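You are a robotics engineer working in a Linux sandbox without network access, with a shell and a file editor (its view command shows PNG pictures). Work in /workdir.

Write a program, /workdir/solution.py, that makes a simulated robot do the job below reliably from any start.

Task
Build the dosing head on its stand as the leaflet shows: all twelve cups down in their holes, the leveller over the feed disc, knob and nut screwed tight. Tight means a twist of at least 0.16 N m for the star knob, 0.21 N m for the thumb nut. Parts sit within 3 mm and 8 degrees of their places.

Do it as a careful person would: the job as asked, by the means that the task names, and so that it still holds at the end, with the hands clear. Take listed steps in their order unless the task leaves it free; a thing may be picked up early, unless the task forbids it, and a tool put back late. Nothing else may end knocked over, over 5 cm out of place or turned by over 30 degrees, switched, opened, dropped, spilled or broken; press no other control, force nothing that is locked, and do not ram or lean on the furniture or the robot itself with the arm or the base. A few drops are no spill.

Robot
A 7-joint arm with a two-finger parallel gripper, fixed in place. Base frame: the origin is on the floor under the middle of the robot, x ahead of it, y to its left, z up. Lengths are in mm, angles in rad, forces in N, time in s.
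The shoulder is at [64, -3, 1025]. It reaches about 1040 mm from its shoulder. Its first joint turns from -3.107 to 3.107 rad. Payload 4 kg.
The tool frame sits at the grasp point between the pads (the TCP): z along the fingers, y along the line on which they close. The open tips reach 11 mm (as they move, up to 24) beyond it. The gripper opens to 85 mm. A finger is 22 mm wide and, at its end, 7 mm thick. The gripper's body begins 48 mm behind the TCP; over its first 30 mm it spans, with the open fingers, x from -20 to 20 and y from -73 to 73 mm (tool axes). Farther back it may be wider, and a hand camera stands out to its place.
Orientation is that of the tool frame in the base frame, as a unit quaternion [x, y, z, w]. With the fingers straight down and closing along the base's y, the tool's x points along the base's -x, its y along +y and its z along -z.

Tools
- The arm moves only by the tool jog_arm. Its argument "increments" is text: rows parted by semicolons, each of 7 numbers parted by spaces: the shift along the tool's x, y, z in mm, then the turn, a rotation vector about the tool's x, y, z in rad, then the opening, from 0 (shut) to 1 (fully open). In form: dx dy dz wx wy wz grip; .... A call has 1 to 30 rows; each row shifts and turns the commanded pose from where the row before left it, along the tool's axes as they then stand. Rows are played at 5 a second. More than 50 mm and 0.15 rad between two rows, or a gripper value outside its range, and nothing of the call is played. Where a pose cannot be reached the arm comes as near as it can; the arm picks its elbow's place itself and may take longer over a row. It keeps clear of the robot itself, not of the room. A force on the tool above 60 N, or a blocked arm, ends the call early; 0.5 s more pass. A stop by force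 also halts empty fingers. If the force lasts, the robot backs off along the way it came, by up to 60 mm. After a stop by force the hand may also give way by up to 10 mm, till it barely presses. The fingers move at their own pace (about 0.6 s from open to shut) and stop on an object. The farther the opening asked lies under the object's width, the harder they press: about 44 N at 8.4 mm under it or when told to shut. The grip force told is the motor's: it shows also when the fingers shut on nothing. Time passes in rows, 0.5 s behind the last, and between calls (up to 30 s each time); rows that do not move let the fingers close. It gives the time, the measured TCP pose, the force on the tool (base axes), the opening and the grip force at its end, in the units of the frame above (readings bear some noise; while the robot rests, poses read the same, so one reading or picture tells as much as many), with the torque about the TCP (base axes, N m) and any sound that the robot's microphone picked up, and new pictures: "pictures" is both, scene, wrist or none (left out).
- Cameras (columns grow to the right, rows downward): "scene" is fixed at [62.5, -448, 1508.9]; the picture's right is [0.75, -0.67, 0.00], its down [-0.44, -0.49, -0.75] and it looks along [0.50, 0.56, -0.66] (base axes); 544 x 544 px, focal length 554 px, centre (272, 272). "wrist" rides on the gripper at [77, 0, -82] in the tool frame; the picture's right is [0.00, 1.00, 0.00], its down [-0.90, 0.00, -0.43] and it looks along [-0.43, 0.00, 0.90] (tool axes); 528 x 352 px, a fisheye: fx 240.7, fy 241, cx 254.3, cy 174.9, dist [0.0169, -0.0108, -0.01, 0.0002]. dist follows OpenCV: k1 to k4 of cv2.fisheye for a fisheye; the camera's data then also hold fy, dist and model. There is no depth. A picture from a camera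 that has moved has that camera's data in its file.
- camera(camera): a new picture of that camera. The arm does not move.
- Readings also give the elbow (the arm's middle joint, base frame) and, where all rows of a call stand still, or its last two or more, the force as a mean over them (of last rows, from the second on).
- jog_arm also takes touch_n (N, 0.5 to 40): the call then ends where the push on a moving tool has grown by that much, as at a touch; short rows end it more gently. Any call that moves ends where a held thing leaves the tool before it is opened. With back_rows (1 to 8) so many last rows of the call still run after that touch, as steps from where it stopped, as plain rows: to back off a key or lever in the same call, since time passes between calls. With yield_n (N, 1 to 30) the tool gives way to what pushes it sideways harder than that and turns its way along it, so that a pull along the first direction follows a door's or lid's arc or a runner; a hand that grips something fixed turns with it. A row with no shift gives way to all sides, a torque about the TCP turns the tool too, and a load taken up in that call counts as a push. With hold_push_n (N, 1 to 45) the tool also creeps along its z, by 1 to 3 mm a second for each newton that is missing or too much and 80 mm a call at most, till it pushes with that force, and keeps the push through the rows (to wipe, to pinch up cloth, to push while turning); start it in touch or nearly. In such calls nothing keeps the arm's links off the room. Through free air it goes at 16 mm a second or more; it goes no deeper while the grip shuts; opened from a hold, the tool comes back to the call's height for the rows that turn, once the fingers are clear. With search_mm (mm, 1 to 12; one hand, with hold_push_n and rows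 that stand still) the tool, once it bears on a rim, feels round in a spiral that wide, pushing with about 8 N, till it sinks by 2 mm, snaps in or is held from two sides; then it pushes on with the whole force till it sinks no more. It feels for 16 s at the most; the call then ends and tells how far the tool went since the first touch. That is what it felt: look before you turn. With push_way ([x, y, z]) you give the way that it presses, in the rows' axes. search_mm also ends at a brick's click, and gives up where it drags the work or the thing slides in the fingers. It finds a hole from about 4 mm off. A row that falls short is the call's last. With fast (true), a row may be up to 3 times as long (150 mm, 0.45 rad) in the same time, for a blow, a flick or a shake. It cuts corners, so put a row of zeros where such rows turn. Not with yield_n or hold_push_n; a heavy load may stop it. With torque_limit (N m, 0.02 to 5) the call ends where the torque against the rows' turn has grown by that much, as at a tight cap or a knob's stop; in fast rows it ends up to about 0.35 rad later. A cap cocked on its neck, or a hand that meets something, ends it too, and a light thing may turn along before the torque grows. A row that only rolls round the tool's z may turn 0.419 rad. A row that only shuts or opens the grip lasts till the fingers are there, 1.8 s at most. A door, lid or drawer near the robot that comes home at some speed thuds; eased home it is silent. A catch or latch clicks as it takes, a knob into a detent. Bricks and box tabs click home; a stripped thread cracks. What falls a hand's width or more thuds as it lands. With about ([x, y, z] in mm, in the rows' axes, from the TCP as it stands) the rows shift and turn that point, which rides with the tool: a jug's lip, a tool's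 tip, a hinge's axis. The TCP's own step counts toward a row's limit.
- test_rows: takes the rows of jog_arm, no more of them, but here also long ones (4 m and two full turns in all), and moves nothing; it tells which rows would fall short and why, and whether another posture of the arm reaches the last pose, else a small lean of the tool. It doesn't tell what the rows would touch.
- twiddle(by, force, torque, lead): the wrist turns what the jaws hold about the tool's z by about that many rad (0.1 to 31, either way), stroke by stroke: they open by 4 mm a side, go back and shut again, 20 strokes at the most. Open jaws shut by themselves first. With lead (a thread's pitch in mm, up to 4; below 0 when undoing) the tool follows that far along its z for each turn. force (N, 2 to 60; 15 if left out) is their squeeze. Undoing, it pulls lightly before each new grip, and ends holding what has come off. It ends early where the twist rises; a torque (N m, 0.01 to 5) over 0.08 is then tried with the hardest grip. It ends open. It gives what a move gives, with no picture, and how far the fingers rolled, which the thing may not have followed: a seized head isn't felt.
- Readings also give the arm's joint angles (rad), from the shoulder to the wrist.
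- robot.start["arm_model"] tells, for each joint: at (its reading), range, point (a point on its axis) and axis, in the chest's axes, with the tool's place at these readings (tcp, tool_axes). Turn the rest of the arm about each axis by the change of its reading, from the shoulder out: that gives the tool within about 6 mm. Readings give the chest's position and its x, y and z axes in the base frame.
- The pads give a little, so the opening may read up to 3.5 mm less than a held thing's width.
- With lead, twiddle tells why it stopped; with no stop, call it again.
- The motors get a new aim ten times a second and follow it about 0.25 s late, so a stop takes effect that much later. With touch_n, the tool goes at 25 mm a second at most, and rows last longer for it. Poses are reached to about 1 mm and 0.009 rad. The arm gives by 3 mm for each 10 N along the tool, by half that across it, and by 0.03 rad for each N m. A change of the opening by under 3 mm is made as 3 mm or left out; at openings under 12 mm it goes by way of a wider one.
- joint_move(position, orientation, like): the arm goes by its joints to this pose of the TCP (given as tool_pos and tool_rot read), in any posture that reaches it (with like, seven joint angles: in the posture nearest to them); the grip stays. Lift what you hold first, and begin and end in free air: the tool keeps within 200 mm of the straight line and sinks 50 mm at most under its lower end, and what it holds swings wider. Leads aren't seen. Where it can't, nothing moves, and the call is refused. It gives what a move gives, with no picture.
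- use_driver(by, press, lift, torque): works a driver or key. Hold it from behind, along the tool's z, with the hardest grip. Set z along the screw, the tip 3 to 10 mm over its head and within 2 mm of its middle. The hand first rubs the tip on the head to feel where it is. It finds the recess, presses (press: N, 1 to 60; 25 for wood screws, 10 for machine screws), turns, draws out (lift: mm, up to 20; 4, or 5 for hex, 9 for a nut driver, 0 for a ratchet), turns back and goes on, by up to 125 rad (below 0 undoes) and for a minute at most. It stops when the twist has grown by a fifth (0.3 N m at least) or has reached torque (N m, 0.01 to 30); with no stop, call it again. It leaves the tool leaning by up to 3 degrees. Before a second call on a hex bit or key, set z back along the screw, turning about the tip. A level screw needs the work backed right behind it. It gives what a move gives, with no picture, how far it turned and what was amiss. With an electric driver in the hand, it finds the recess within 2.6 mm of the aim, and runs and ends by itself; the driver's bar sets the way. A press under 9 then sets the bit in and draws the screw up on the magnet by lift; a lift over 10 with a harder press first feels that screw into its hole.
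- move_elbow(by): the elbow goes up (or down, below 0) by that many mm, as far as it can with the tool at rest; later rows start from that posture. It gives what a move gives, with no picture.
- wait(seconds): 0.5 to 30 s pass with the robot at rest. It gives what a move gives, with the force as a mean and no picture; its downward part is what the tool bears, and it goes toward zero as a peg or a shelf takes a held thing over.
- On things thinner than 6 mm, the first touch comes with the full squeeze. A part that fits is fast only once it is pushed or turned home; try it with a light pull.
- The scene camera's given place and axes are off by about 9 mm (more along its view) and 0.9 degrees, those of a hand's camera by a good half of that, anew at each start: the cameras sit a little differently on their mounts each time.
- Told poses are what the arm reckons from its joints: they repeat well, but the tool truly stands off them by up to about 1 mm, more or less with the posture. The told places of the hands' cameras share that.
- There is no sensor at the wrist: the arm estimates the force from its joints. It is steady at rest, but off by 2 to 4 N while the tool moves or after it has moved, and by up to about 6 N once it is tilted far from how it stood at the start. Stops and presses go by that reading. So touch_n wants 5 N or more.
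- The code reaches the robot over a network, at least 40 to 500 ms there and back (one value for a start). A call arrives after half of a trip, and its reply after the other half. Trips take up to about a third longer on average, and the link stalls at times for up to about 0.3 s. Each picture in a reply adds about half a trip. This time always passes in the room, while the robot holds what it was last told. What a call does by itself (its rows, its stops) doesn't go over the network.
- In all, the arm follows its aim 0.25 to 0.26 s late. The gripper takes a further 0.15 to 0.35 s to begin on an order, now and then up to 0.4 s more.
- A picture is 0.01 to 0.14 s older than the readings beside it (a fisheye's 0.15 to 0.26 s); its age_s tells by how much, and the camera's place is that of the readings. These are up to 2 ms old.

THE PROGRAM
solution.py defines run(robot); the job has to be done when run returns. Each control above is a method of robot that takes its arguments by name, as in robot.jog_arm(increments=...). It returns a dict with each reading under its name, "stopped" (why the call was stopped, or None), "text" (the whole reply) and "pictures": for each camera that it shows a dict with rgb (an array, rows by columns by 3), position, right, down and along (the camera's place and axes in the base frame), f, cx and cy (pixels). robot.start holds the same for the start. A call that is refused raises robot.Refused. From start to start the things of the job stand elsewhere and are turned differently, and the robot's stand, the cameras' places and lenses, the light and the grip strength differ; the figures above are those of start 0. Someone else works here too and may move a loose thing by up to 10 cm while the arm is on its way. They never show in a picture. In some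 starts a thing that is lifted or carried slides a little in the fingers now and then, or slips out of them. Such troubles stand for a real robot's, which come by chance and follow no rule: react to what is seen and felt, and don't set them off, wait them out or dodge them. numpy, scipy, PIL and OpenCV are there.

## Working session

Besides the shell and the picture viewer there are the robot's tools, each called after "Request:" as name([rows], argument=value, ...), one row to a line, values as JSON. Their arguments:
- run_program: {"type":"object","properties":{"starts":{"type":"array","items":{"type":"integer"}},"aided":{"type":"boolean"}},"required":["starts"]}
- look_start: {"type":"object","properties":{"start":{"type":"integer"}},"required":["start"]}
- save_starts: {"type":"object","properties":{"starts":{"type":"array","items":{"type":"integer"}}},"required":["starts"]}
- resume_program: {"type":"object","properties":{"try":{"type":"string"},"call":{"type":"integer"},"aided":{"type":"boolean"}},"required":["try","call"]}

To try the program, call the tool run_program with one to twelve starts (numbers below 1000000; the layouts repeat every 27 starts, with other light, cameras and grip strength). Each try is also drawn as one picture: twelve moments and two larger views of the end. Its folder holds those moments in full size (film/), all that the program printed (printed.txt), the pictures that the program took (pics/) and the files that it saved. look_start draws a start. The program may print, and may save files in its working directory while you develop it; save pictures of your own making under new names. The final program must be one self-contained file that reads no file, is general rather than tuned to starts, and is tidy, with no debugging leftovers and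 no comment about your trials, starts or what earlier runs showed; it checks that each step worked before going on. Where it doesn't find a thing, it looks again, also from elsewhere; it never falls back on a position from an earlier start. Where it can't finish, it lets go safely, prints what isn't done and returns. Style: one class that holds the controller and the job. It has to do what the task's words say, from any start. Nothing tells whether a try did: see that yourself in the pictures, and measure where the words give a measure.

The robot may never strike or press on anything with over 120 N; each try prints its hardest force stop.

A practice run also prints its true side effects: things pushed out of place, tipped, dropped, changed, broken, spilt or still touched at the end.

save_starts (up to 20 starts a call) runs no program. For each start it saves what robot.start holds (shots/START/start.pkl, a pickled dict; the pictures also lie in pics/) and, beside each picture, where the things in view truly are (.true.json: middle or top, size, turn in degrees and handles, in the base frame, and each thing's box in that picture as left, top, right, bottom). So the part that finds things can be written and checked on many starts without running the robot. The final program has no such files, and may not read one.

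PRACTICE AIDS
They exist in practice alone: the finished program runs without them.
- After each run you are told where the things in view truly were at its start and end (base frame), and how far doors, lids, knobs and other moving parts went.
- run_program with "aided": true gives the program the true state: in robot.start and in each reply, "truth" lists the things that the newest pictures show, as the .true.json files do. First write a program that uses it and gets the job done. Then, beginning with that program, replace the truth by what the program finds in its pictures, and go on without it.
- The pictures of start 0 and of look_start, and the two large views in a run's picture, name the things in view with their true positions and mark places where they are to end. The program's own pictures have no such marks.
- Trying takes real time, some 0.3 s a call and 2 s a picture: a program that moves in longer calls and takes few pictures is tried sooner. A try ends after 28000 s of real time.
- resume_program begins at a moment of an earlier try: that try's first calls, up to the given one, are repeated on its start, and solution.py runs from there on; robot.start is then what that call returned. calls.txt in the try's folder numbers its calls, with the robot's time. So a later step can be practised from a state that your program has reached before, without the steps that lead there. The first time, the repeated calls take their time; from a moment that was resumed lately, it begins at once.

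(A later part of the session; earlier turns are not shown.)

View /tmp/a.png

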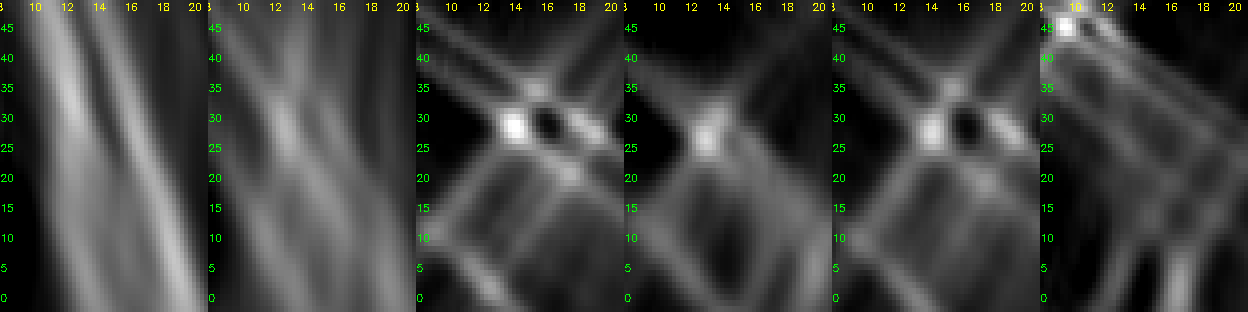

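```bash
cd /workdir && wc -l src/*.py && cat dev/build.sh && cat dev/mk.sh && cat src/a_head.py src/b_shapes.py
```

```text
   68 src/a_head.py
  305 src/b_shapes.py
   84 src/c_hand.py
  396 src/d_vision.py
  855 src/e_job.py
 1708 total
#!/bin/bash
cd /workdir
if [ "$1" = final ]; then cat src/*.py | grep -v '#DEV' > solution.py; else cat src/*.py dev/hook.py > solution.py; fi
python3 -m py_compile solution.py && wc -l solution.py
mk () 
{ 
    ( cat src/*.py dev/hook.py;
    echo "$1";
    cat dev/exp_drop.py ) > solution.py;
    python3 -m py_compile solution.py
}
mko () 
{ 
    ( cat src/*.py dev/hook.py;
    echo "$1";
    cat dev/exp_over.py ) > solution.py;
    python3 -m py_compile solution.py
}
mks () 
{ 
    ( cat src/*.py dev/hook.py;
    echo "$1";
    cat dev/exp_slip.py ) > solution.py;
    python3 -m py_compile solution.py
}
mkr () { ( cat src/*.py dev/hook.py; echo "$1"; cat dev/exp_real.py ) > solution.py; python3 -m py_compile solution.py; }
"""Builds the dosing head on its stand, in the order of the leaflet.

Lengths are in mm and angles in rad. A pose is a 4 x 4 matrix in the base frame; a part's own frame
lies in the middle of its underside, z along its axis. The hand's attitude is given by a heading (the
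side on which its camera stands) and a lean (how far the fingers point towards that side).
"""
import itertools
from types import SimpleNamespace

import cv2
import numpy as np
from scipy.optimize import least_squares
from scipy.spatial.transform import Rotation

TURN = 2 * np.pi
SIXTHS = np.arange(6) * TURN / 6
UP = np.array([0.0, 0.0, 1.0])
FULL_OPENING = 85.0
BENCH = 740.0           # height of the bench's top
HOLE_PITCH = 52.0       # from a disc's middle to its holes
POST_OFFSET = 97.0      # from the spindle to the side post


# ---------------------------------------------------------------- geometry

def wrap(angle, period=TURN):
    return (angle + period / 2) % period - period / 2


def unit(angle):
    return np.stack([np.cos(angle), np.sin(angle), np.zeros_like(angle, float)], -1)


def frame(position=(0, 0, 0), turn=(0, 0, 0)):
    pose = np.eye(4)
    pose[:3, :3] = Rotation.from_rotvec(np.array(turn, float)).as_matrix()
    pose[:3, 3] = position
    return pose


def upright(position, yaw=0.0):
    return frame(position, UP * yaw)


def shifted(pose, shift):
    return frame(shift) @ pose


def apply(pose, points):
    return points @ pose[:3, :3].T + pose[:3, 3]


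def yaw_of(pose):
    return np.arctan2(pose[1, 0], pose[0, 0])


def gap(a, b):
    """Level distance between two poses."""
    return np.hypot(*(a[:2, 3] - b[:2, 3]))


def altered(record, **changes):
    return SimpleNamespace(**{**vars(record), **changes})


def grid(*axes):
    return np.array(list(itertools.product(*axes)), float)


# ---------------------------------------------------------------- the things of the job

def loop(points):
    """A closed curve as rows of point and tangent."""
    tangents = np.roll(points, -1, 0) - np.roll(points, 1, 0)
    return np.hstack([points, tangents / np.linalg.norm(tangents, axis=1, keepdims=True)])


def circle(radius, z, centre=(0, 0, 0)):
    count = int(np.clip(2.2 * radius, 10, 72))
    return loop(radius * unit(np.arange(count) * TURN / count) + centre + UP * z)


def line(a, b, step=4.0):
    a, b = np.array(a, float), np.array(b, float)
    length = np.linalg.norm(b - a)
    count = max(2, int(length / step))
    points = a + (b - a) * (np.arange(count)[:, None] + 0.5) / count
    return np.hstack([points, np.tile((b - a) / length, (count, 1))])


def polygon(corners, z, step):
    corners = [(x, y, z) for x, y in corners]
    return np.vstack([line(a, b, step) for a, b in zip(corners, corners[1:] + corners[:1])])


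def holes(radius, z):
    return np.vstack([circle(radius, z, HOLE_PITCH * unit(a)) for a in SIXTHS + TURN / 12])


def star(radius, z):
    angles = np.arange(60) * TURN / 60
    return loop(radius * (1 + 0.145 * np.cos(6 * angles))[:, None] * unit(angles) + UP * z)


def make_kind(name, colour, face, patch, walls, edges, period=0.0, bulk=None, grips=(), faint=()):
    """One sort of thing.

    colour: log(red / green), log(blue / green), their spread, and the range of its brightness
        relative to the picture's
    face: height of the top face by which it is sought; patch: points of that face
    walls: its round bodies as (x, radius, foot, top)
    edges: its other edges; period: the turn after which it looks the same (0: it is round)
    bulk: the room that it takes, as (x, inner radius, outer radius, top)
    grips: the ways to hold it; faint: further edges, too unsteady to measure by
    """
    rims = [circle(r, z, (x, 0, 0)) for x, r, foot, top in walls for z in (foot, top)[top - foot < 4:]]
    bulk = [(x, 0, r, top) for x, r, _, top in walls] if bulk is None else bulk
    kind = SimpleNamespace(name=name, colour=colour, face=face, patch=np.vstack(patch)[:, :3], walls=walls,
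                           edges=np.vstack(rims + edges), period=period, bulk=bulk, grips=grips, body=np.eye(4),
                           height=max(b[3] for b in bulk), radius=max(abs(b[0]) + b[2] for b in bulk))
    kind.part, kind.solids, kind.faint, kind.slant, kind.cues = kind, [], faint, 0.0, []
    return kind


def make_grip(width, tips, floor=0.0, x=0.0, headings=None, askew=False, rough=None):
    """The fingers close to width at x, their tips at the height tips and clear of the height floor.

    askew: they come in wide open and out of line, and the part turns into line as they close
    rough: they come in at this opening and take the part however it turns, at that width or more
    """
    return SimpleNamespace(width=width, tips=tips, floor=floor, x=x, headings=headings, askew=askew, rough=rough,
                           opening=min(rough or width + (FULL_OPENING if askew else 14), FULL_OPENING),
                           release=min(rough or width + 8, FULL_OPENING))


def ring_kind(name, colour, bore, walls, *tips):
    _, radius, _, height = walls[0]
    return make_kind(name, colour, height, [circle((radius + bore) / 2, height)], walls,
                     [circle(bore, 0), circle(bore, height)], grips=[make_grip(2 * radius, z) for z in tips])


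ACROSS, ENDWISE = (0, np.pi), (np.pi / 2, -np.pi / 2)       # headings that close along a part's y or x
ASKEW = tuple(grid(ACROSS, np.arange(-7, 8) * 0.15).sum(1))
PLATE = [(115, 80), (-85, 80), (-85, -80), (115, -80)]
SCREWS = [(x - 10 * np.sign(x), y - 10 * np.sign(y), 0) for x, y in PLATE]
OVER_PLATE, OVER_SCREWS = 12, 15                            # heights at which the fingertips clear these
BASE_DISC = make_kind('base disc', (-0.02, 0.03, 0.15, 0.3, 0.8), 18, [circle(r, 18) for r in (35, 50, 68)],
                      [(0, 76, 10, 18)], [])
STAND = make_kind(
    'stand', BASE_DISC.colour, 18, [BASE_DISC.patch], BASE_DISC.walls,
    [polygon(PLATE, 10, 9.0)] + [circle(4.5, 13, screw) for screw in SCREWS],
    bulk=[(0, 0, 76, 18), (0, 0, 9.6, 96), (0, 0, 4, 114), (POST_OFFSET, 0, 9, 58), (POST_OFFSET, 0, 7, 106),
          (POST_OFFSET, 0, 4, 122)], faint=[polygon(PLATE, 0, 6.0)])
BUSH = ring_kind('thrust bush', (0.3, -0.55, 0.25, 0.3, 3.0), 10.1, [(0, 16, 0, 16)], 4)
SPACER = ring_kind('dose spacer', (0.9, -0.05, 0.4, 0.3, 3.0), 10.1, [(0, 16, 0, 12)], 3)
SLEEVE = ring_kind('post sleeve', (0.08, -0.8, 0.35, 0.5, 3.0), 7.4, [(0, 11, 0, 26)], OVER_PLATE, OVER_SCREWS)
NUT = ring_kind('thumb nut', (0.16, -0.9, 0.3, 0.3, 3.0), 3.9, [(0, 14, 5.5, 16), (0, 8.5, 0, 5.5)], 5, OVER_PLATE)
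WIDE_CUP = ring_kind('wide cup', (-0.06, -0.02, 0.16, 0.4, 3.0), 13.7, [(0, 19, 26.5, 27.5), (0, 16, 0, 26.5)], 17, 23)
NARROW_CUP = ring_kind('narrow cup', (0.0, -0.02, 0.13, 1.15, 3.0), 10.6, [(0, 16, 45, 47), (0, 12.3, 0, 45)], 35, 42)
CUP_DISC = make_kind(
    'cup disc', (-0.42, 0.36, 0.28, 0.3, 3.0), 8, [circle(27, 8), circle(71, 8)], [(0, 75, 0, 8), (0, 15.6, 8, 26)],
    [holes(16.6, 8)], TURN / 6, grips=[make_grip(32, 12, floor=8)], faint=[holes(16.6, 0)])
FEED_DISC = make_kind(
    'feed disc', (-0.03, 0.0, 0.14, 0.85, 3.0), 6, [circle(27, 6), circle(68, 6)], [(0, 15.6, 6, 24)],
    [holes(12.9, 6), circle(75, 16)], TURN / 6, bulk=[(0, 0, 75, 6), (0, 71, 75, 16), (0, 0, 16, 24)],
    grips=[make_grip(32, 10, floor=6)], faint=[holes(12.9, 0), circle(71, 6), circle(71, 16), circle(75, 0)])
KNOB = make_kind(
    'star knob', (-0.02, 0.0, 0.16, 0.05, 0.75), 22, [circle(8, 22), circle(14, 22)], [(0, 11, 0, 10)],
    [star(17.7, 22), star(18.6, 10.5), circle(3.8, 0)] + [circle(3.8, 22)] * 3, TURN / 6, bulk=[(0, 0, 22, 22)],
    grips=[make_grip(39, tips, headings=tuple(SIXTHS)) for tips in (8, OVER_PLATE, OVER_SCREWS)])
KNOB.walls.append((0, 16, 11, 22))
LEVELLER = make_kind(
    'leveller', (-0.7, -0.46, 0.28, 0.3, 3.0), 20, [line((-62, 0, 20), (-8, 0, 20))], [],
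    [circle(11, 20)[circle(11, 20)[:, 0] > -6], polygon([(5.2, 5.2), (-5.2, 5.2), (-5.2, -5.2), (5.2, -5.2)], 20, 2.0),
     line((-10, 7.8, 20), (-66, 7.8, 20)), line((-10, -7.8, 20), (-66, -7.8, 20)), line((-66, -7, 20), (-66, 7, 20))],
    TURN, bulk=[(0, 0, 11, 20)] + [(x, 0, 8, 20) for x in range(-58, -10, 6)],
    grips=[make_grip(18.5, 8, x=-24, headings=ACROSS), make_grip(77, 8, x=-27.5, headings=ENDWISE),
           *(make_grip(18.5, 8, x=x, headings=ASKEW, askew=True) for x in (-27.5, -40)),
           make_grip(18.5, OVER_PLATE, x=-24, headings=ACROSS), make_grip(77, OVER_SCREWS, x=-27.5, headings=ENDWISE)])
LEAFLET_WIDTH, LEAFLET_DEPTH, LEAFLET_HEIGHT = 430.0, 165.0, 260.0
LEAFLET_FOOT = make_kind(
    'leaflet', (0.0, -0.04, 0.12, 1.1, 3.0), 0, [line((x, -205, 0), (x, 205, 0)) for x in (4, 8, 14)], [],
    [line((0, -210, 0), (0, 210, 0))], TURN, bulk=[(0, 0, 210, 0)])
COUNTS = [(CUP_DISC, 1), (FEED_DISC, 1), (LEVELLER, 1), (SPACER, 1), (KNOB, 1), (SLEEVE, 1), (BUSH, 1), (NUT, 1),
          (NARROW_CUP, 6), (WIDE_CUP, 6)]


def is_disc(kind):
    return kind.part is CUP_DISC or kind.part is FEED_DISC


def body_points(kind):
    rims = [circle(outer, z, (x, 0, 0)) for x, _, outer, top in kind.part.bulk for z in (0, top)]
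    return apply(kind.body, np.vstack(rims)[:, :3])


def middle_of(kind):
    """The middle of a thing's footprint, in its own frame."""
    points = body_points(kind)
    return (points.min(0) + points.max(0)) * (0.5, 0.5, 0)


def extent_of(kind):
    """How far a thing's footprint reaches from its middle."""
    return np.linalg.norm((body_points(kind) - middle_of(kind))[:, :2], axis=1).max()


def rough_grips(kind):
    """The last resorts for moving a thing that is small enough: round its middle, from any side."""
    heights = [z for z in kind.height / 2 + np.array([-4, 0, 4]) if z > 2 and extent_of(kind) < 50]
    return [make_grip(16, tips, x=middle_of(kind)[0], rough=2 * extent_of(kind) + 6) for tips in heights]


def hidden(points, eye, walls):
    """Which points a thing's own round bodies hide from the eye (all in the thing's frame)."""
    ray = eye - points
    rise = np.where(abs(ray[:, 2]) < 1e-6, 1e-6, ray[:, 2])
    blocked = np.zeros(len(points), bool)
    for x, radius, foot, top in walls:
        near, far = np.sort([(foot + 0.2 - points[:, 2]) / rise, (top - 0.2 - points[:, 2]) / rise], axis=0)
        start = points[:, :2] - (x, 0)
        closest = -(start * ray[:, :2]).sum(1) / ((ray[:, :2] ** 2).sum(1) + 1e-9)
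        closest = np.clip(closest, np.maximum(near, 0), np.maximum(far, 0))
        blocked |= (far > 0) & (np.linalg.norm(start + closest[:, None] * ray[:, :2], axis=1) < radius - 0.02)
    return blocked


def silhouette(solids, eye):
    """The contour of convex solids as the eye sees them, laid in a plane through their middle."""
    ray = np.vstack(solids).mean(0) - eye
    depth = np.linalg.norm(ray)
    camera = frame(eye, (0, np.arccos(ray[2] / depth), 0))
    camera[:3, :3] = upright(eye, np.arctan2(ray[1], ray[0]))[:3, :3] @ camera[:3, :3]
    mask, scale = np.zeros((480, 480), np.uint8), min(4.0, 350 / np.ptp(np.vstack(solids), axis=0).max())
    for solid in solids:
        local = apply(np.linalg.inv(camera), solid)
        pixels = 240.5 + scale * depth * local[:, :2] / local[:, 2:]
        cv2.fillConvexPoly(mask, cv2.convexHull(pixels.astype(np.int32)), 1)
    contour = max(cv2.findContours(mask, cv2.RETR_EXTERNAL, cv2.CHAIN_APPROX_NONE)[0], key=len)[::6, 0]
    return loop(apply(camera, np.column_stack([(contour - 240) / scale, np.full(len(contour), depth)])))


def outline(kind, pose, eye):
    """The edges of a thing that show from the eye, in the thing's frame."""
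    if kind.solids:
        return silhouette(kind.solids, apply(np.linalg.inv(pose), eye))
    eye = apply(np.linalg.inv(pose @ kind.body), eye)
    edges = [kind.edges]
    for x, radius, foot, top in kind.walls:
        distance = np.hypot(eye[0] - x, eye[1])
        if distance > 1.5 * radius and top - foot > 10:
            for side in (-1, 1):
                at = (x, 0, 0) + radius * unit(np.arctan2(eye[1], eye[0] - x) + side * np.arccos(radius / distance))
                edges.append(line(at + UP * foot, at + UP * top, 3.0))
    edges = np.vstack(edges)
    edges = edges[~hidden(edges[:, :3], eye, kind.walls)]
    return np.hstack([apply(kind.body, edges[:, :3]), edges[:, 3:] @ kind.body[:3, :3].T])


def solids_of(part):
    """A part as a few convex solids, each given by its points."""
    rounds = [(x, 0, radius, foot, top) for x, radius, foot, top in part.walls]
    if part is KNOB:
        rounds += [(x, y, 5.8, 11, 21.5) for x, y, _ in 15.5 * unit(SIXTHS)]
    if part is WIDE_CUP or part is NARROW_CUP:
        rounds.append((0, 0, part.radius, part.height - 3.5, part.height))
    if part is FEED_DISC:
        rounds.append((0, 0, part.radius, 0, 16))
    solids = [np.vstack([circle(radius, z, (x, y, 0))[:, :3] for z in heights]) for x, y, radius, *heights in rounds]
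    if part is LEVELLER:
        solids = [body_points(part)[:48], grid((-66, 0), (-7.8, 7.8), (14, 20)), grid((-66, -35), (-2, 2), (0, 14))]
    return solids


def fallen_kind(righted, tilt, grips, roll=0.0):
    """A part as it rests after a fall, turned by tilt. A quarter turn back makes it the kind righted.

    On its side it is known by its silhouette, upside down by its edges.
    """
    part = righted.part
    body = frame(turn=tilt) @ upright(-UP * part.height / 2, roll)
    inverted = body[2, 2] < -0.9
    heights = apply(body, np.vstack(solids_of(part)))[:, 2]
    body, height = shifted(body, -UP * heights.min()), np.ptp(heights)
    bulk = [(x, 0, outer if inverted else np.hypot(outer, part.height / 2), height) for x, _, outer, _ in part.bulk]
    solids = [apply(body, solid) for solid in solids_of(part)]
    return altered(
        part, name=f'{"upturned" if inverted else "toppled"} {part.name}', righted=righted, body=body, grips=grips,
        pivot=np.arctan2(tilt[1], tilt[0]), period=part.period if inverted else TURN, solids=[] if inverted else solids,
        patch=apply(body, part.patch), face=height / 2, height=height, bulk=bulk,
        radius=max(abs(b[0]) + b[2] for b in bulk))


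def falls_of(part, width, slope=0.0, upturned=(), roll=0.0):
    """The ways in which a round part may come to rest: on its side and, given grips for that, upside down."""
    low, high, near_top = width / 2 - 8, width / 2 - 2, max(part.height / 2 - 3.5, 6)
    grips = [make_grip(width, tips, x=x, headings=ACROSS) for tips, x in ((low, near_top), (high, near_top), (high, 0))]
    grips += [make_grip(part.height, tips, headings=ENDWISE) for tips in (low, max(OVER_SCREWS, high))]
    toppled = fallen_kind(part, (0, np.pi / 2 - slope, 0), grips, roll)
    if part is WIDE_CUP:        # its bright sides mirror the bench, but highlights run along it
        streaks = np.vstack([line(at + 3 * UP, at + 21 * UP) for at in -16 * unit(np.arange(-0.8, 0.9, 0.1))])
        toppled.cues = [(1.0, toppled), (0.4, altered(toppled, edges=streaks, walls=[], solids=[]))]
    return [toppled] + ([fallen_kind(toppled, (0, np.pi, 0), upturned, roll)] if upturned else [])


def slanting_kind(righted, width, tilt):
    """A round part at a slant, as it may rest in a hole, on a rim or on another part."""
    part, kind = righted.part, fallen_kind(righted, (0, tilt, 0), [])
    x, _, z = apply(kind.body, UP * (part.height / 2 + np.sign(np.cos(tilt)) * max(part.height / 2 - 8, 0)))
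    kind.grips = [make_grip(width, z - below, x=x, headings=ACROSS) for below in ((1, -2) if is_disc(part) else (9, 3))]
    kind.name, kind.slant, kind.period = f'slanting {part.name}', min(tilt, np.pi - tilt), TURN
    kind.edges = kind.edges[abs((kind.edges[:, :2] * kind.edges[:, 3:5]).sum(1)) < 0.01]    # those round its axis
    kind.cues = [(0.55, altered(kind, solids=[apply(kind.body, solid) for solid in solids_of(part)])), (0.55, kind)]
    kind.solids = []
    return kind


LENGTHWISE = [make_grip(77, tips, x=-27.5, headings=ENDWISE) for tips in (4, OVER_PLATE)]
FALLS = (falls_of(BUSH, 32) + falls_of(SPACER, 32) + falls_of(SLEEVE, 22)
         + falls_of(WIDE_CUP, 35, 0.135, [make_grip(31, 13)]) + falls_of(NARROW_CUP, 28, 0.085, [make_grip(24.6, 28)])
         + falls_of(NUT, 29.2, 0, [make_grip(29.2, 2), make_grip(17, OVER_PLATE)])
         + falls_of(KNOB, 42, 0, [make_grip(42, 2, headings=tuple(SIXTHS)), make_grip(22, OVER_SCREWS)], TURN / 12)
         + [fallen_kind(LEVELLER, (side * np.pi / 2, 0, 0), LENGTHWISE) for side in (-1, 1)])
FALLS.append(fallen_kind(FALLS[-1], (np.pi, 0, 0), LENGTHWISE))
SLANTS = [slanting_kind(kind.righted, kind.grips[0].width, tilt) for kind in FALLS if kind.part is not LEVELLER
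          for tilt in ((0.3, 0.6, 0.9, 1.2) if kind.solids else (np.pi - 0.33,))]
SLANTS += [slanting_kind(disc, 32, tilt) for disc in (CUP_DISC, FEED_DISC) for tilt in (0.07, 0.15, 0.24, 0.34, 0.45)]


def rests_of(part):
    """The kinds as which a part may be found after a fall."""
    return [part] + [kind for kind in FALLS + SLANTS if kind.part is part]


def make_step(kind, place, foot, entry, drop=0.0, inside=0.0, plumb=False):
    """Where a part goes: on the spindle, on the post, or into the holes of a disc.

    foot, entry: height of its underside over the bench when it is home, and when it first meets the work
    drop: how far above home the hand may plan to let it go, to slide down by itself
    inside: how far above home it counts as put in; plumb: it needs an upright hand
    """
    return SimpleNamespace(kind=kind, place=place, foot=foot, entry=entry, drop=drop, inside=inside, plumb=plumb)


STEPS = ([make_step(BUSH, 'spindle', 18, 114, drop=12, inside=20), make_step(CUP_DISC, 'spindle', 34, 114, drop=3)]
         + [make_step(WIDE_CUP, CUP_DISC, 19, 42, drop=13, inside=16)] * 6
         + [make_step(SPACER, 'spindle', 60, 114, drop=8, inside=12), make_step(FEED_DISC, 'spindle', 72, 114)]
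         + [make_step(NARROW_CUP, FEED_DISC, 36, 78, drop=18, inside=26)] * 6
         + [make_step(KNOB, 'spindle', 96, 114, inside=12.5, plumb=True), make_step(SLEEVE, 'post', 58, 122, inside=8),
            make_step(LEVELLER, 'post', 84, 122, plumb=True), make_step(NUT, 'post', 104, 122, inside=12.5, plumb=True)])


def make_thing(kind, pose, score=1.0):
    return SimpleNamespace(kind=kind, pose=pose, score=score)


def centre_of(thing):
    return apply(thing.pose, middle_of(thing.kind) + UP * thing.kind.height / 2)


def on_bench(thing):
    return thing.pose[2, 3] < BENCH + 1


def top_of(kind):
    """The kind as it shows once it is fitted: its top face alone."""
    return altered(kind, edges=kind.edges[kind.edges[:, 2] >= kind.face])


def columns_of(thing):
    """The room that a thing takes, as upright columns (x, y, inner radius, outer radius, top)."""
    return [(*apply(thing.pose, np.array([x, 0, 0.0]))[:2], inner, outer, thing.pose[2, 3] + top)
            for x, inner, outer, top in thing.kind.bulk]
```

```bash
cd /workdir && cat src/c_hand.py
```

```text
# ---------------------------------------------------------------- hand and arm

UPPER_ARM, FOREARM, HAND_LENGTH = 420.8, 314.4, 309.5


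def fingertip(opening):
    """How far the fingertips reach beyond the TCP."""
    return 24 - 57 + np.sqrt(57 ** 2 - (opening / 2 - 6) ** 2)


def hand_blocks(opening):
    """The hand in the tool frame, each block as two rectangles (x from, x to, y from, y to, z)."""
    y, z = opening / 2, fingertip(opening)
    finger = [((-11, 11, y, y + 7.5, z), (-11, 11, y, y + 7.5, z - 38)),
              ((-11, 11, y + 7, y + 12, z - 6), (-11, 11, y + 7, y + 15, z - 30)),
              ((-14, 14, y + 7, y + 16, z - 30), (-14, 14, y + 7, y + 29, z - 41)),
              ((-14, 14, y + 14, y + 29, z - 41), (-14, 14, 54, 73, -74)),
              ((-20, 20, y, y + 14, z - 37), (-20, 20, 6, 24, -81))]
    mirrored = [tuple((a, b, -d, -c, e) for a, b, c, d, e in block) for block in finger]
    return finger + mirrored + [((-20, 20, -22, 22, -48), (-24, 24, -44, 44, -82)),
                                ((-38, 38, -44, 44, -84), (-40, 40, -40, 40, -135)),
                                ((-52, -28, -18, 18, -84), (-52, -28, -18, 18, -120)),
                                ((62, 102, -24, 24, -76), (66, 102, -24, 24, -115)),
                                ((-46, 86, -48, 48, -135), (-46, 86, -48, 48, -165)),
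                                ((-46, 46, -46, 46, -165), (-46, 46, -46, 46, -340))]


def block_surface(block, step):
    low, high = np.array(block, float)
    size = np.maximum(low[[1, 3]] - low[[0, 2]], high[[1, 3]] - high[[0, 2]]).tolist() + [abs(high - low)[2:].max()]
    share = grid(*[np.linspace(0, 1, int(np.ceil(s / step)) + 1) for s in size])
    share = share[((share == 0) | (share == 1)).any(1)]
    x0, x1, y0, y1, z = (low + share[:, 2:] * (high - low)).T
    return np.stack([x0 + share[:, 0] * (x1 - x0), y0 + share[:, 1] * (y1 - y0), z], 1)


def hand_cloud(opening):
    return np.vstack([block_surface(b, 5.5 if b[0][4] > -60 else 13.0) for b in hand_blocks(opening)])


def attitude(heading, lean):
    return upright((0, 0, 0), heading) @ frame(turn=(0, -lean, 0)) @ np.diag([1.0, -1.0, -1.0, 1.0])


def heading_of(tools):
    return np.arctan2(tools[..., 0, 1], -tools[..., 1, 1])


def tilt_of(tool):
    """The turn about a level axis that takes the fingers from straight down to where they point."""
    axis = np.cross(tool[:3, 2], UP)
    return axis * lean_of(tool) / (np.linalg.norm(axis) + 1e-9)


def lean_of(tool):
    return np.arccos(np.clip(-tool[2, 2], -1, 1))


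def wrist_of(tools):
    return tools[..., :3, 3] - HAND_LENGTH * tools[..., :3, 2]


def grasp(grip, heading, lean):
    """The tool's pose in the frame of the part that it holds. A leaning hand grips near its pads' low corner."""
    aside = np.clip(10 * np.sin(lean), -6, 6)
    tips = max(grip.tips, grip.floor + 2 + (11 - abs(aside)) * abs(np.sin(lean)))
    return frame((grip.x, 0, tips)) @ attitude(heading, lean) @ frame((aside, 0, -fingertip(grip.width)))


def strain(shoulder, tools):
    """How awkward tool poses are for the arm with its elbow up: 0 when easy, 100 or more when unfit."""
    wrist, fingers = wrist_of(tools) - shoulder, tools[..., :3, 2]
    reach, bearing = np.linalg.norm(wrist, axis=-1), np.arctan2(wrist[..., 1], wrist[..., 0])
    slope = np.arcsin(wrist[..., 2] / reach) - np.arccos(
        np.clip((FOREARM ** 2 + reach ** 2 - UPPER_ARM ** 2) / (2 * FOREARM * reach), -1, 1))
    outward, aside = (fingers * unit(bearing)).sum(-1), (fingers * unit(bearing + np.pi / 2)).sum(-1)
    straight = outward * np.cos(slope) + fingers[..., 2] * np.sin(slope)
    bend = outward * np.sin(slope) - fingers[..., 2] * np.cos(slope) + 0.5 * abs(aside)
    roll = abs(wrap(heading_of(tools) - bearing))
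    unfit = (reach > 727) | (reach < 258) | (straight < -0.35) | (bend < 0.12) | (roll > 2.6)
    return (100.0 * unfit + (np.maximum(0, 0.5 - bend) / 0.15) ** 2 + (np.maximum(0, reach - 690) / 22) ** 2
            + 0.2 * roll ** 2)
```

```bash
cd /workdir && cat src/d_vision.py
```

```text
# ---------------------------------------------------------------- seeing

MOUNT_SPREAD = (5, 5, 10, 0.01, 0.01, 0.01)     # how far the wrist camera may be off its told pose


def tool_pose(reply):
    return frame(reply['tool_pos'], Rotation.from_quat(reply['tool_rot']).as_rotvec())


def make_view(reply, mount):
    """The wrist picture of a reply, ready for measuring. mount corrects the camera's told pose."""
    picture = reply['pictures']['wrist']
    axes = np.array([picture['right'], picture['down'], picture['along']], float).T
    view = SimpleNamespace(
        told=frame(picture['position'], Rotation.from_matrix(axes).as_rotvec()), tool=tool_pose(reply),
        opening=reply['grip_width'], focal=np.array([picture['f'], picture['fy']]),
        centre=np.array([picture['cx'], picture['cy']]), lens=[*picture['dist'][::-1], 1.0],
        image=cv2.GaussianBlur(picture['rgb'].astype(np.float32), (0, 0), 0.6))
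    view.field = edge_field(view.image, 3.0)
    remount(view, mount)
    return view


def remount(view, mount):
    """Sets the camera's pose and marks the pixels that show the room rather than the hand."""
    view.camera = view.told @ mount
    rows, columns = np.indices(view.image.shape[:2])
    view.clear = (np.hypot(columns - view.centre[0], rows - view.centre[1]) < 0.96 * view.focal[0]).astype(np.float32)
    hand = [apply(view.tool, block_surface(block, 12.0)) for block in hand_blocks(view.opening)[:11]]
    view.clear = cv2.erode(without(view, hand).clear, np.ones((5, 5), np.uint8), borderValue=0)
    view.level = np.median(view.image[view.clear > 0].mean(-1))


def without(view, bodies):
    """The view less the pixels that these convex bodies cover."""
    view = altered(view, clear=view.clear.copy())
    for points in bodies:
        pixels = project(view, points)
        if np.linalg.norm(pixels - view.centre, axis=1).min() < 1.2 * view.focal[0]:
            cv2.fillConvexPoly(view.clear, cv2.convexHull(np.round(pixels).astype(np.int32)), 0)
    return view


def project(view, points, camera=None):
    camera = view.camera if camera is None else camera
    local = (points - camera[:3, 3]) @ camera[:3, :3]
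    off_axis = np.hypot(local[..., 0], local[..., 1]) + 1e-9
    angle = np.arctan2(off_axis, local[..., 2])
    scale = angle * np.polyval(view.lens, np.minimum(angle, 1.1) ** 2) / off_axis
    return local[..., :2] * scale[..., None] * view.focal + view.centre


def sample(image, pixels, method=cv2.INTER_LINEAR):
    flat = pixels.reshape(-1, pixels.shape[-2], 2).astype(np.float32)
    return cv2.remap(image, flat, None, method).reshape(pixels.shape[:-1] + image.shape[2:])


def edge_field(image, noise):
    """For each pixel, twice the angle of its edge's normal, as a vector that is 1 long on clear edges."""
    gx, gy = (cv2.Sobel(image, cv2.CV_32F, *order, scale=1 / 8) for order in ((1, 0), (0, 1)))
    xx, yy, xy = (gx * gx).sum(-1), (gy * gy).sum(-1), (gx * gy).sum(-1)
    return np.stack([xx - yy, 2 * xy], -1) / (xx + yy + noise ** 2)[..., None]


def doubled(tangents):
    """What edge_field shows on edges that run along these unit tangents."""
    x, y = tangents[..., 0], tangents[..., 1]
    return np.stack([y * y - x * x, -2 * x * y], -1)


def tint(rgb):
    """log(red / green) and log(blue / green), which a shadow hardly changes."""
    return np.log((rgb[..., ::2] + 8) / (rgb[..., 1:2] + 8))


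def likeness(view, kind, rgb):
    """How well colours of this picture suit the kind, from 0 to 1."""
    red, blue, spread, darkest, brightest = kind.colour
    light = (rgb.mean(-1) + 8) / (view.level + 8)
    off = ((tint(rgb) - (red, blue)) ** 2).sum(-1) / spread ** 2
    off += (np.log(light / np.clip(light, darkest, brightest)) / 0.15) ** 2
    return np.exp(-0.5 * off)


def edge_pixels(view, edges, poses):
    """Pixels and unit tangents of a thing's edges, for one pose or a stack of them."""
    turned = np.swapaxes(poses[..., :3, :3], -1, -2)
    points = edges[:, :3] @ turned + poses[..., None, :3, 3]
    pixels = project(view, points)
    tangents = project(view, points + 0.1 * edges[:, 3:] @ turned) - pixels
    return pixels, tangents / (np.linalg.norm(tangents, axis=-1, keepdims=True) + 1e-12)


def support(views, kind, poses, enough=0.4):
    """How well the pictures' edges bear out each of these poses, from about 0 to 1, if enough of the thing shows."""
    poses = np.array(poses).reshape(-1, 4, 4)
    total, count = np.zeros(len(poses)), np.zeros(len(poses))
    for view in views:
        edges = outline(kind, poses[len(poses) // 2], view.camera[:3, 3])
        pixels, tangents = edge_pixels(view, edges, poses)
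        clear = sample(view.clear, pixels)
        total += ((sample(view.field, pixels) * doubled(tangents)).sum(-1) * clear).sum(1)
        count += np.maximum(clear.sum(1), enough * len(edges))
    return total / count


def nudge(kind, pose, change):
    """The pose shifted and turned in its own axes, about the middle of the thing's top face."""
    return pose @ frame(UP * kind.face + change[:3], change[3:6]) @ frame(-UP * kind.face)


def match_edges(view, kind, pose, reach):
    """Looks across each edge of the thing for the picture's edge: points, pixels, normals and weights."""
    edges = outline(kind, pose, view.camera[:3, 3])
    pixels, tangents = edge_pixels(view, edges, pose)
    normals = tangents[:, ::-1] * (1, -1)
    offsets = np.arange(-reach - 0.75, reach + 0.8, 0.25)
    across = pixels[:, None] + offsets[:, None] * normals[:, None]
    profile = sum(sample(view.image, across + side * tangents[:, None], cv2.INTER_CUBIC) for side in (-1, 0, 1)) / 3
    slope = np.linalg.norm(profile[:, 4:] - profile[:, :-4], axis=2)
    before, middle, after, offsets = slope[:, :-2], slope[:, 1:-1], slope[:, 2:], offsets[3:-3]
    merit = np.sqrt(middle) * (middle >= before) * (middle > after) * np.exp(-0.7 * (offsets / reach) ** 2)
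    best = np.arange(len(edges)), merit.argmax(1)
    vertex = (before - after)[best] / np.minimum((before - 2 * middle + after)[best], -1e-6) / 8
    found = pixels + (offsets[best[1]] + vertex)[:, None] * normals
    weights = np.clip((middle[best] - 3) / 15, 0, 1) * (merit[best] > 0) * (sample(view.clear, pixels) > 0.99)
    return edges[:, :3], found, normals, weights


def fit(views, kind, pose, spread, reaches=(3.5, 2.5, 1.5, 1.5), mount=None):
    """Fits a thing's edges to the pictures and returns its pose.

    spread tells how far the pose may be off along and about its own axes. Given a mount and six more
    numbers for it, the camera's mounting is fitted as well and returned with the pose.
    """
    with_mount = mount is not None
    spread = np.array(spread, float)
    free = np.flatnonzero(spread)
    change = np.zeros(len(spread))

    def errors(change, matches):
        placed = nudge(kind, pose, change)
        cameras = [view.told @ mount @ frame(change[6:9], change[9:]) if with_mount else None for view in views]
        return np.concatenate([((project(view, apply(placed, points), camera) - found) * normals).sum(1)
                               for view, camera, (points, found, normals, _) in zip(views, cameras, matches)])

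    for reach in reaches:
        for view in views if with_mount else ():
            view.camera = view.told @ mount @ frame(change[6:9], change[9:])
        matches = [match_edges(view, kind, nudge(kind, pose, change), reach) for view in views]
        trust = np.concatenate([match[3] for match in matches])
        error = errors(change, matches)
        slopes = np.stack([(errors(change + 0.01 * np.diag(spread)[i], matches) - error) / 0.01 for i in free], 1)
        step = np.zeros(len(free))
        for scale in (reach, reach / 2, reach / 4, reach / 4):
            weighted = slopes.T * trust / (1 + ((error + slopes @ step) / scale) ** 2)
            step = -np.linalg.solve(weighted @ slopes + np.eye(len(free)), weighted @ error + change[free] / spread[free])
        change[free] += step * spread[free]
    pose = nudge(kind, pose, change)
    return (pose, mount @ frame(change[6:9], change[9:])) if with_mount else pose


def nearest(views, pose, count):
    return sorted(views, key=lambda view: gap(view.camera, pose))[:count]


def best_of(views, kind, poses):
    return poses[int(np.argmax(support(views, kind, poses)))]


def best_near(views, kind, pose):
    """The best of the poses that lie within a few mm of this one, at its height."""
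    steps = np.arange(-3, 3.1, 0.75)
    return best_of(views, kind, [shifted(pose, shift) for shift in grid(steps, steps, [0])])


def locate(view, kind, pose):
    """The pose of an upright thing that is known to within a few mm, and how well the picture bears it out."""
    pose = fit([view], kind, best_near([view], kind, pose), upright_spread(kind, 1.0))
    return pose, support([view], kind, pose)[0]


def overhead(views, xs, ys, z, measure):
    """The pictures laid on the level z: the mean of the three layers that measure(view, rgb) gives, and the cover."""
    total, cover = (np.zeros((len(ys), len(xs), depth), np.float32) for depth in (3, 1))
    for view in views:
        eye = view.camera[:3, 3]
        span = 1.15 * (eye[2] - z)
        columns, rows = np.flatnonzero(abs(xs - eye[0]) < span), np.flatnonzero(abs(ys - eye[1]) < span)
        if min(len(columns), len(rows)) < 8:
            continue
        window = np.s_[rows[0]:rows[-1] + 1, columns[0]:columns[-1] + 1]
        x, y = np.meshgrid(xs[columns], ys[rows])
        pixels = project(view, np.stack([x, y, np.full_like(x, z)], -1))
        weight = sample(view.clear, pixels) * np.maximum(0, 1 - ((x - eye[0]) ** 2 + (y - eye[1]) ** 2) / span ** 2)
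        total[window] += measure(view, sample(view.image, pixels)) * weight[..., None]
        cover[window] += weight[..., None]
    return total / (cover + 0.03), cover[..., 0]


def stamp(points, values, cell):
    """A kernel that takes the mean of values times the map, over these points round its middle."""
    half = int(abs(points[:, :2]).max() / cell) + 2
    kernel = np.zeros((2 * half + 1, 2 * half + 1), np.float32)
    index = np.round(points[:, :2] / cell).astype(int) + half
    np.add.at(kernel, (index[:, 1], index[:, 0]), values / len(points))
    return kernel


def candidates(views, kind, low, high, bench, limit, cell=1.5, turns=None):
    """The likeliest upright poses of a kind between two corners of the bench, as (score, pose)."""
    xs, ys = (np.arange(a - kind.radius, b + kind.radius, cell) for a, b in zip(low, high))
    field = overhead(views, xs, ys, bench + kind.face,
                     lambda view, rgb: np.dstack([edge_field(rgb, 4.0), likeness(view, kind, rgb)]))[0]
    like = field[..., 2]
    edges = kind.edges[kind.edges[:, 2] == kind.face]
    score, yaws = np.zeros_like(like), np.zeros_like(like)
    for yaw in np.arange(*(turns or (0, kind.period)), 4.0 / kind.radius) if kind.period else [0.0]:
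        turn = upright((0, 0, 0), yaw)
        points, marks = apply(turn, edges[:, :3]), doubled(apply(turn, edges[:, 3:]))
        shape = sum(cv2.filter2D(field[..., i], -1, stamp(points, marks[:, i], cell)) for i in (0, 1))
        merit = shape * (0.25 + 0.75 * cv2.filter2D(like, -1, stamp(apply(turn, kind.patch), 1.0, cell)))
        yaws[merit > score] = yaw
        score = np.maximum(score, merit)
    rows, columns = np.nonzero((score == cv2.dilate(score, np.ones((15, 15), np.uint8))) & (score > 0.1))
    found = [(float(score[r, c]), upright((xs[c], ys[r], bench), yaws[r, c])) for r, c in zip(rows, columns)]
    return sorted(found, key=lambda item: -item[0])[:limit]


def calibrate(near, far, pose):
    """The stand's pose and, roughly, the camera's mounting, from near views of the stand and farther ones."""
    pose, mount = fit(near, BASE_DISC, pose, [10, 10, 0, 0, 0, 0, *MOUNT_SPREAD], (16, 10, 6, 3, 2), np.eye(4))
    pose = best_of(near, STAND, [upright(pose[:3, 3], yaw) for yaw in np.arange(0, TURN, 0.01)])
    for view in near + far:
        remount(view, mount)
    return fit(near + far, STAND, pose, [10, 10, 0, 0, 0, 0.05, *MOUNT_SPREAD], (2.5, 2, 1.5, 1.5), mount)


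def sight(views, things):
    """Each clear sight of a thing on the bench, as the camera's ray to the middle of its top face."""
    sightings = []
    for view, thing in itertools.product(views, things):
        if thing.kind is thing.kind.part is not LEVELLER and on_bench(thing) and shows(view, thing):
            pose = fit([view], thing.kind, thing.pose, upright_spread(thing.kind), (2.5, 1.5, 1.5))
            if support([view], thing.kind, pose)[0] > 0.55:
                ray = apply(np.linalg.inv(view.camera) @ pose, UP * thing.kind.face)
                sightings.append(SimpleNamespace(told=view.told, ray=ray, thing=thing))
    return sightings


def refine_mount(sightings):
    """The camera's mounting under which all sightings of each thing agree best."""
    told, rays = np.array([s.told for s in sightings]), np.array([s.ray for s in sightings])
    heights = np.array([BENCH + s.thing.kind.face for s in sightings])
    noise = 0.2 + np.linalg.norm(rays, axis=1) / 600
    shares = np.array([[one.thing is other.thing for one in sightings] for other in sightings]) / noise ** 2
    shares /= shares.sum(1, keepdims=True)

    def errors(change):
        cameras = told @ frame(*(change * MOUNT_SPREAD).reshape(2, 3))
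        ways = np.einsum('nij,nj->ni', cameras[:, :3, :3], rays)
        points = cameras[:, :2, 3] + ways[:, :2] * ((heights - cameras[:, 2, 3]) / ways[:, 2])[:, None]
        return np.concatenate([((points - shares @ points) / noise[:, None]).ravel(), change])

    return frame(*(least_squares(errors, np.zeros(6), loss='soft_l1').x * MOUNT_SPREAD).reshape(2, 3))


def detect(views, kinds, low, high, bench, cell=1.5):
    """The upright things of these kinds between two corners of the bench, the surest first."""
    found = [(score + is_disc(kind), kind, pose) for kind, count in kinds
             for score, pose in candidates(views, kind, low, high, bench, count + 5, cell) if score > 0.42]
    things, counts = [], {kind.name: count for kind, count in kinds}
    for score, kind, pose in sorted(found, key=lambda item: -item[0]):
        thing = make_thing(kind, pose, score)
        if counts[kind.name] and not any(overlap(thing, other) for other in things):
            counts[kind.name] -= 1
            thing.pose = fit(nearest(views, pose, 5), kind, pose, upright_spread(kind), (2, 1.5, 1.5))
            things.append(thing)
    return things


def unexplained(view, things):
    """The view with only those edges in its field that are too sharp for shadows and belong to none of the things."""
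    field = edge_field(view.image, 1.0)
    slope = np.sqrt(sum(cv2.Sobel(view.image, -1, *order, scale=1 / 8) ** 2 for order in ((1, 0), (0, 1))).sum(-1))
    pixels, normals = np.dstack(np.indices(slope.shape)[::-1]), unit(np.arctan2(field[..., 1], field[..., 0]) / 2)
    crest = np.maximum(0, slope - sum(sample(slope, pixels + side * normals[..., :2]) for side in (-2, 2)) / 2)
    field *= (crest ** 2 / (crest ** 2 + 2.0))[..., None]
    explained = np.zeros(slope.shape, np.uint8)
    for thing in things:
        if is_disc(thing.kind):     # it hides what came before it
            rim = project(view, apply(thing.pose, circle(thing.kind.radius - 2, thing.kind.face)[:, :3]))
            cv2.fillConvexPoly(explained, np.round(rim).astype(np.int32), 0)
        for edges in [outline(thing.kind, thing.pose, view.camera[:3, 3]), *thing.kind.faint]:
            known = np.zeros_like(field)
            pixels, tangents = edge_pixels(view, edges, thing.pose)
            ends = np.round([pixels - 4 * tangents, pixels + 4 * tangents]).astype(int)
            for start, end, mark in zip(*ends, doubled(tangents)):
                cv2.line(known, start, end, mark, 4)
            explained[(field * known).sum(-1) > 0.3 * np.linalg.norm(field, axis=-1)] = 1
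    field[explained > 0] = 0
    return altered(view, field=1.3 * cv2.GaussianBlur(field, (0, 0), 0.7))


def liveliness(views, part, points):
    """How much there is to see round each point, in edges and in the part's colour, going by all views of it."""
    total, count = np.zeros(len(points)), np.zeros(len(points))
    for view in views:
        edges = np.linalg.norm(view.field, axis=-1) * view.clear
        layers = cv2.GaussianBlur(np.dstack([edges, likeness(view, part, view.image) * view.clear, view.clear]), (0, 0), 7)
        edges, colour, clear = sample(layers, project(view, points)).T
        weight = clear * (np.linalg.norm((points - view.camera[:3, 3])[:, :2], axis=1) < 330)
        total += weight * np.sqrt(edges * (0.2 * clear + colour)) / (clear + 0.05)
        count += weight
    return total / (count + 0.2)


def stack(kind, yaw, points):
    """Poses that have the middle of the thing's footprint at each of these points."""
    poses = np.repeat([upright((0, 0, 0), yaw) @ frame(-middle_of(kind))], len(points), axis=0)
    poses[:, :3, 3] += points
    return poses


def evidence(views, kind, poses):
    """The support of these poses by all the cues to a fallen part."""
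    return sum(weight * support(views, cue, poses, 0.7) for weight, cue in kind.cues or [(1.0, kind)])


def berths(kind, tile):
    """The points of a tile of the relief, at the heights that the lowest point of such a thing may have there."""
    if is_disc(kind):
        return np.vstack([tile[::3] * (1, 1, 0) + UP * (BENCH + height) for height in (0, 12, 26, 44)])
    if kind.slant > 0.5:        # so steep a slant needs a hole in a disc
        return np.vstack([tile[tile[:, 2] > BENCH + 30] - UP * depth for depth in (1, 6, 11, 16)])
    raised = tile[tile[:, 2] > BENCH + 1]
    if kind.slant:
        return np.vstack([raised - 4 * UP, raised + UP, tile * (1, 1, 0) + UP * BENCH]) if len(raised) else raised
    return np.vstack([tile, raised + 3 * UP])


def resting(views, kinds, tiles):
    """Things of these kinds that the pictures may bear out, resting near any of the points in these tiles."""
    soft = [altered(view, field=cv2.GaussianBlur(view.field, (0, 0), 1.2)) for view in views]
    tries = []
    for kind, tile in itertools.product(kinds, tiles):
        points, step = berths(kind, tile), TURN / 18 if kind.slant else 7 / kind.radius
        for yaw in np.arange(0, kind.period or 0.01, step) if len(points) else ():
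            poses = stack(kind, yaw, points)
            scores = evidence(nearest(soft, poses[0], 3), kind, poses)
            tries.append(make_thing(kind, poses[scores.argmax()], scores.max()))
    tries = sorted(tries, key=lambda thing: -thing.score)[:1500]
    things = sorted(tries, key=lambda thing: -thing.score * colouring(views, thing))[:80]
    for thing in things:
        kind, near = thing.kind, nearest(views, thing.pose, 3)
        free = 0.3 if on_bench(thing) and not kind.slant else 1.0
        middle = middle_of(kind) + UP * kind.height / 2
        spread = [1.5, 1.5, 1.5 * free, 0.1 * free, 0.1 * free, 0.1 * bool(kind.period)]
        pose = fit(near, kind, best_near(near, kind, thing.pose), spread, (2.5, 2, 1.5, 1.5))
        thing.note = round(float(thing.score), 2), round(float(np.arccos(min(pose[2, 2], 1))), 2), float(support(near, thing.kind, pose)[0].round(2))  #DEV
        thing.pose = upright(apply(pose, middle), yaw_of(pose)) @ frame(-middle)
        askew = kind.radius * np.linalg.norm(pose[:2, 2])
        thing.score = evidence(near, kind, pose)[0] * np.exp(-(askew / 8) ** 2) * colouring(views, thing)
        if thing.pose[2, 3] < BENCH + 3:
            thing.pose[2, 3] = BENCH
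    return things


def colouring(views, thing):
    """How well the thing's colour shows where it would be, from 0.3 to 1."""
    total = count = 0.0
    points = 0.8 * apply(thing.pose, thing.kind.patch) + 0.2 * centre_of(thing)
    for view in nearest(views, thing.pose, 3):
        pixels = project(view, points)
        clear = sample(view.clear, pixels)
        total += (clear * likeness(view, thing.kind, sample(view.image, pixels))).sum()
        count += clear.sum()
    return 0.3 + 0.7 * total / (count + 3)


def upright_spread(kind, spread=2.0):
    """How a thing that stands upright may be off."""
    return [spread, spread, 0, 0, 0, 0.05 if kind.period else 0]


def overlap(one, other):
    return any(np.hypot(a[0] - b[0], a[1] - b[1]) < a[3] + b[3] - 5 for a in columns_of(one) for b in columns_of(other))


def shows(view, thing):
    """Whether the thing's top would lie plainly in this view."""
    points = apply(thing.pose, thing.kind.patch)
    steep = gap(view.camera, thing.pose) < 0.8 * (view.camera[2, 3] - points[0, 2])
    return steep and sample(view.clear, project(view, points)).mean() > 0.9
```

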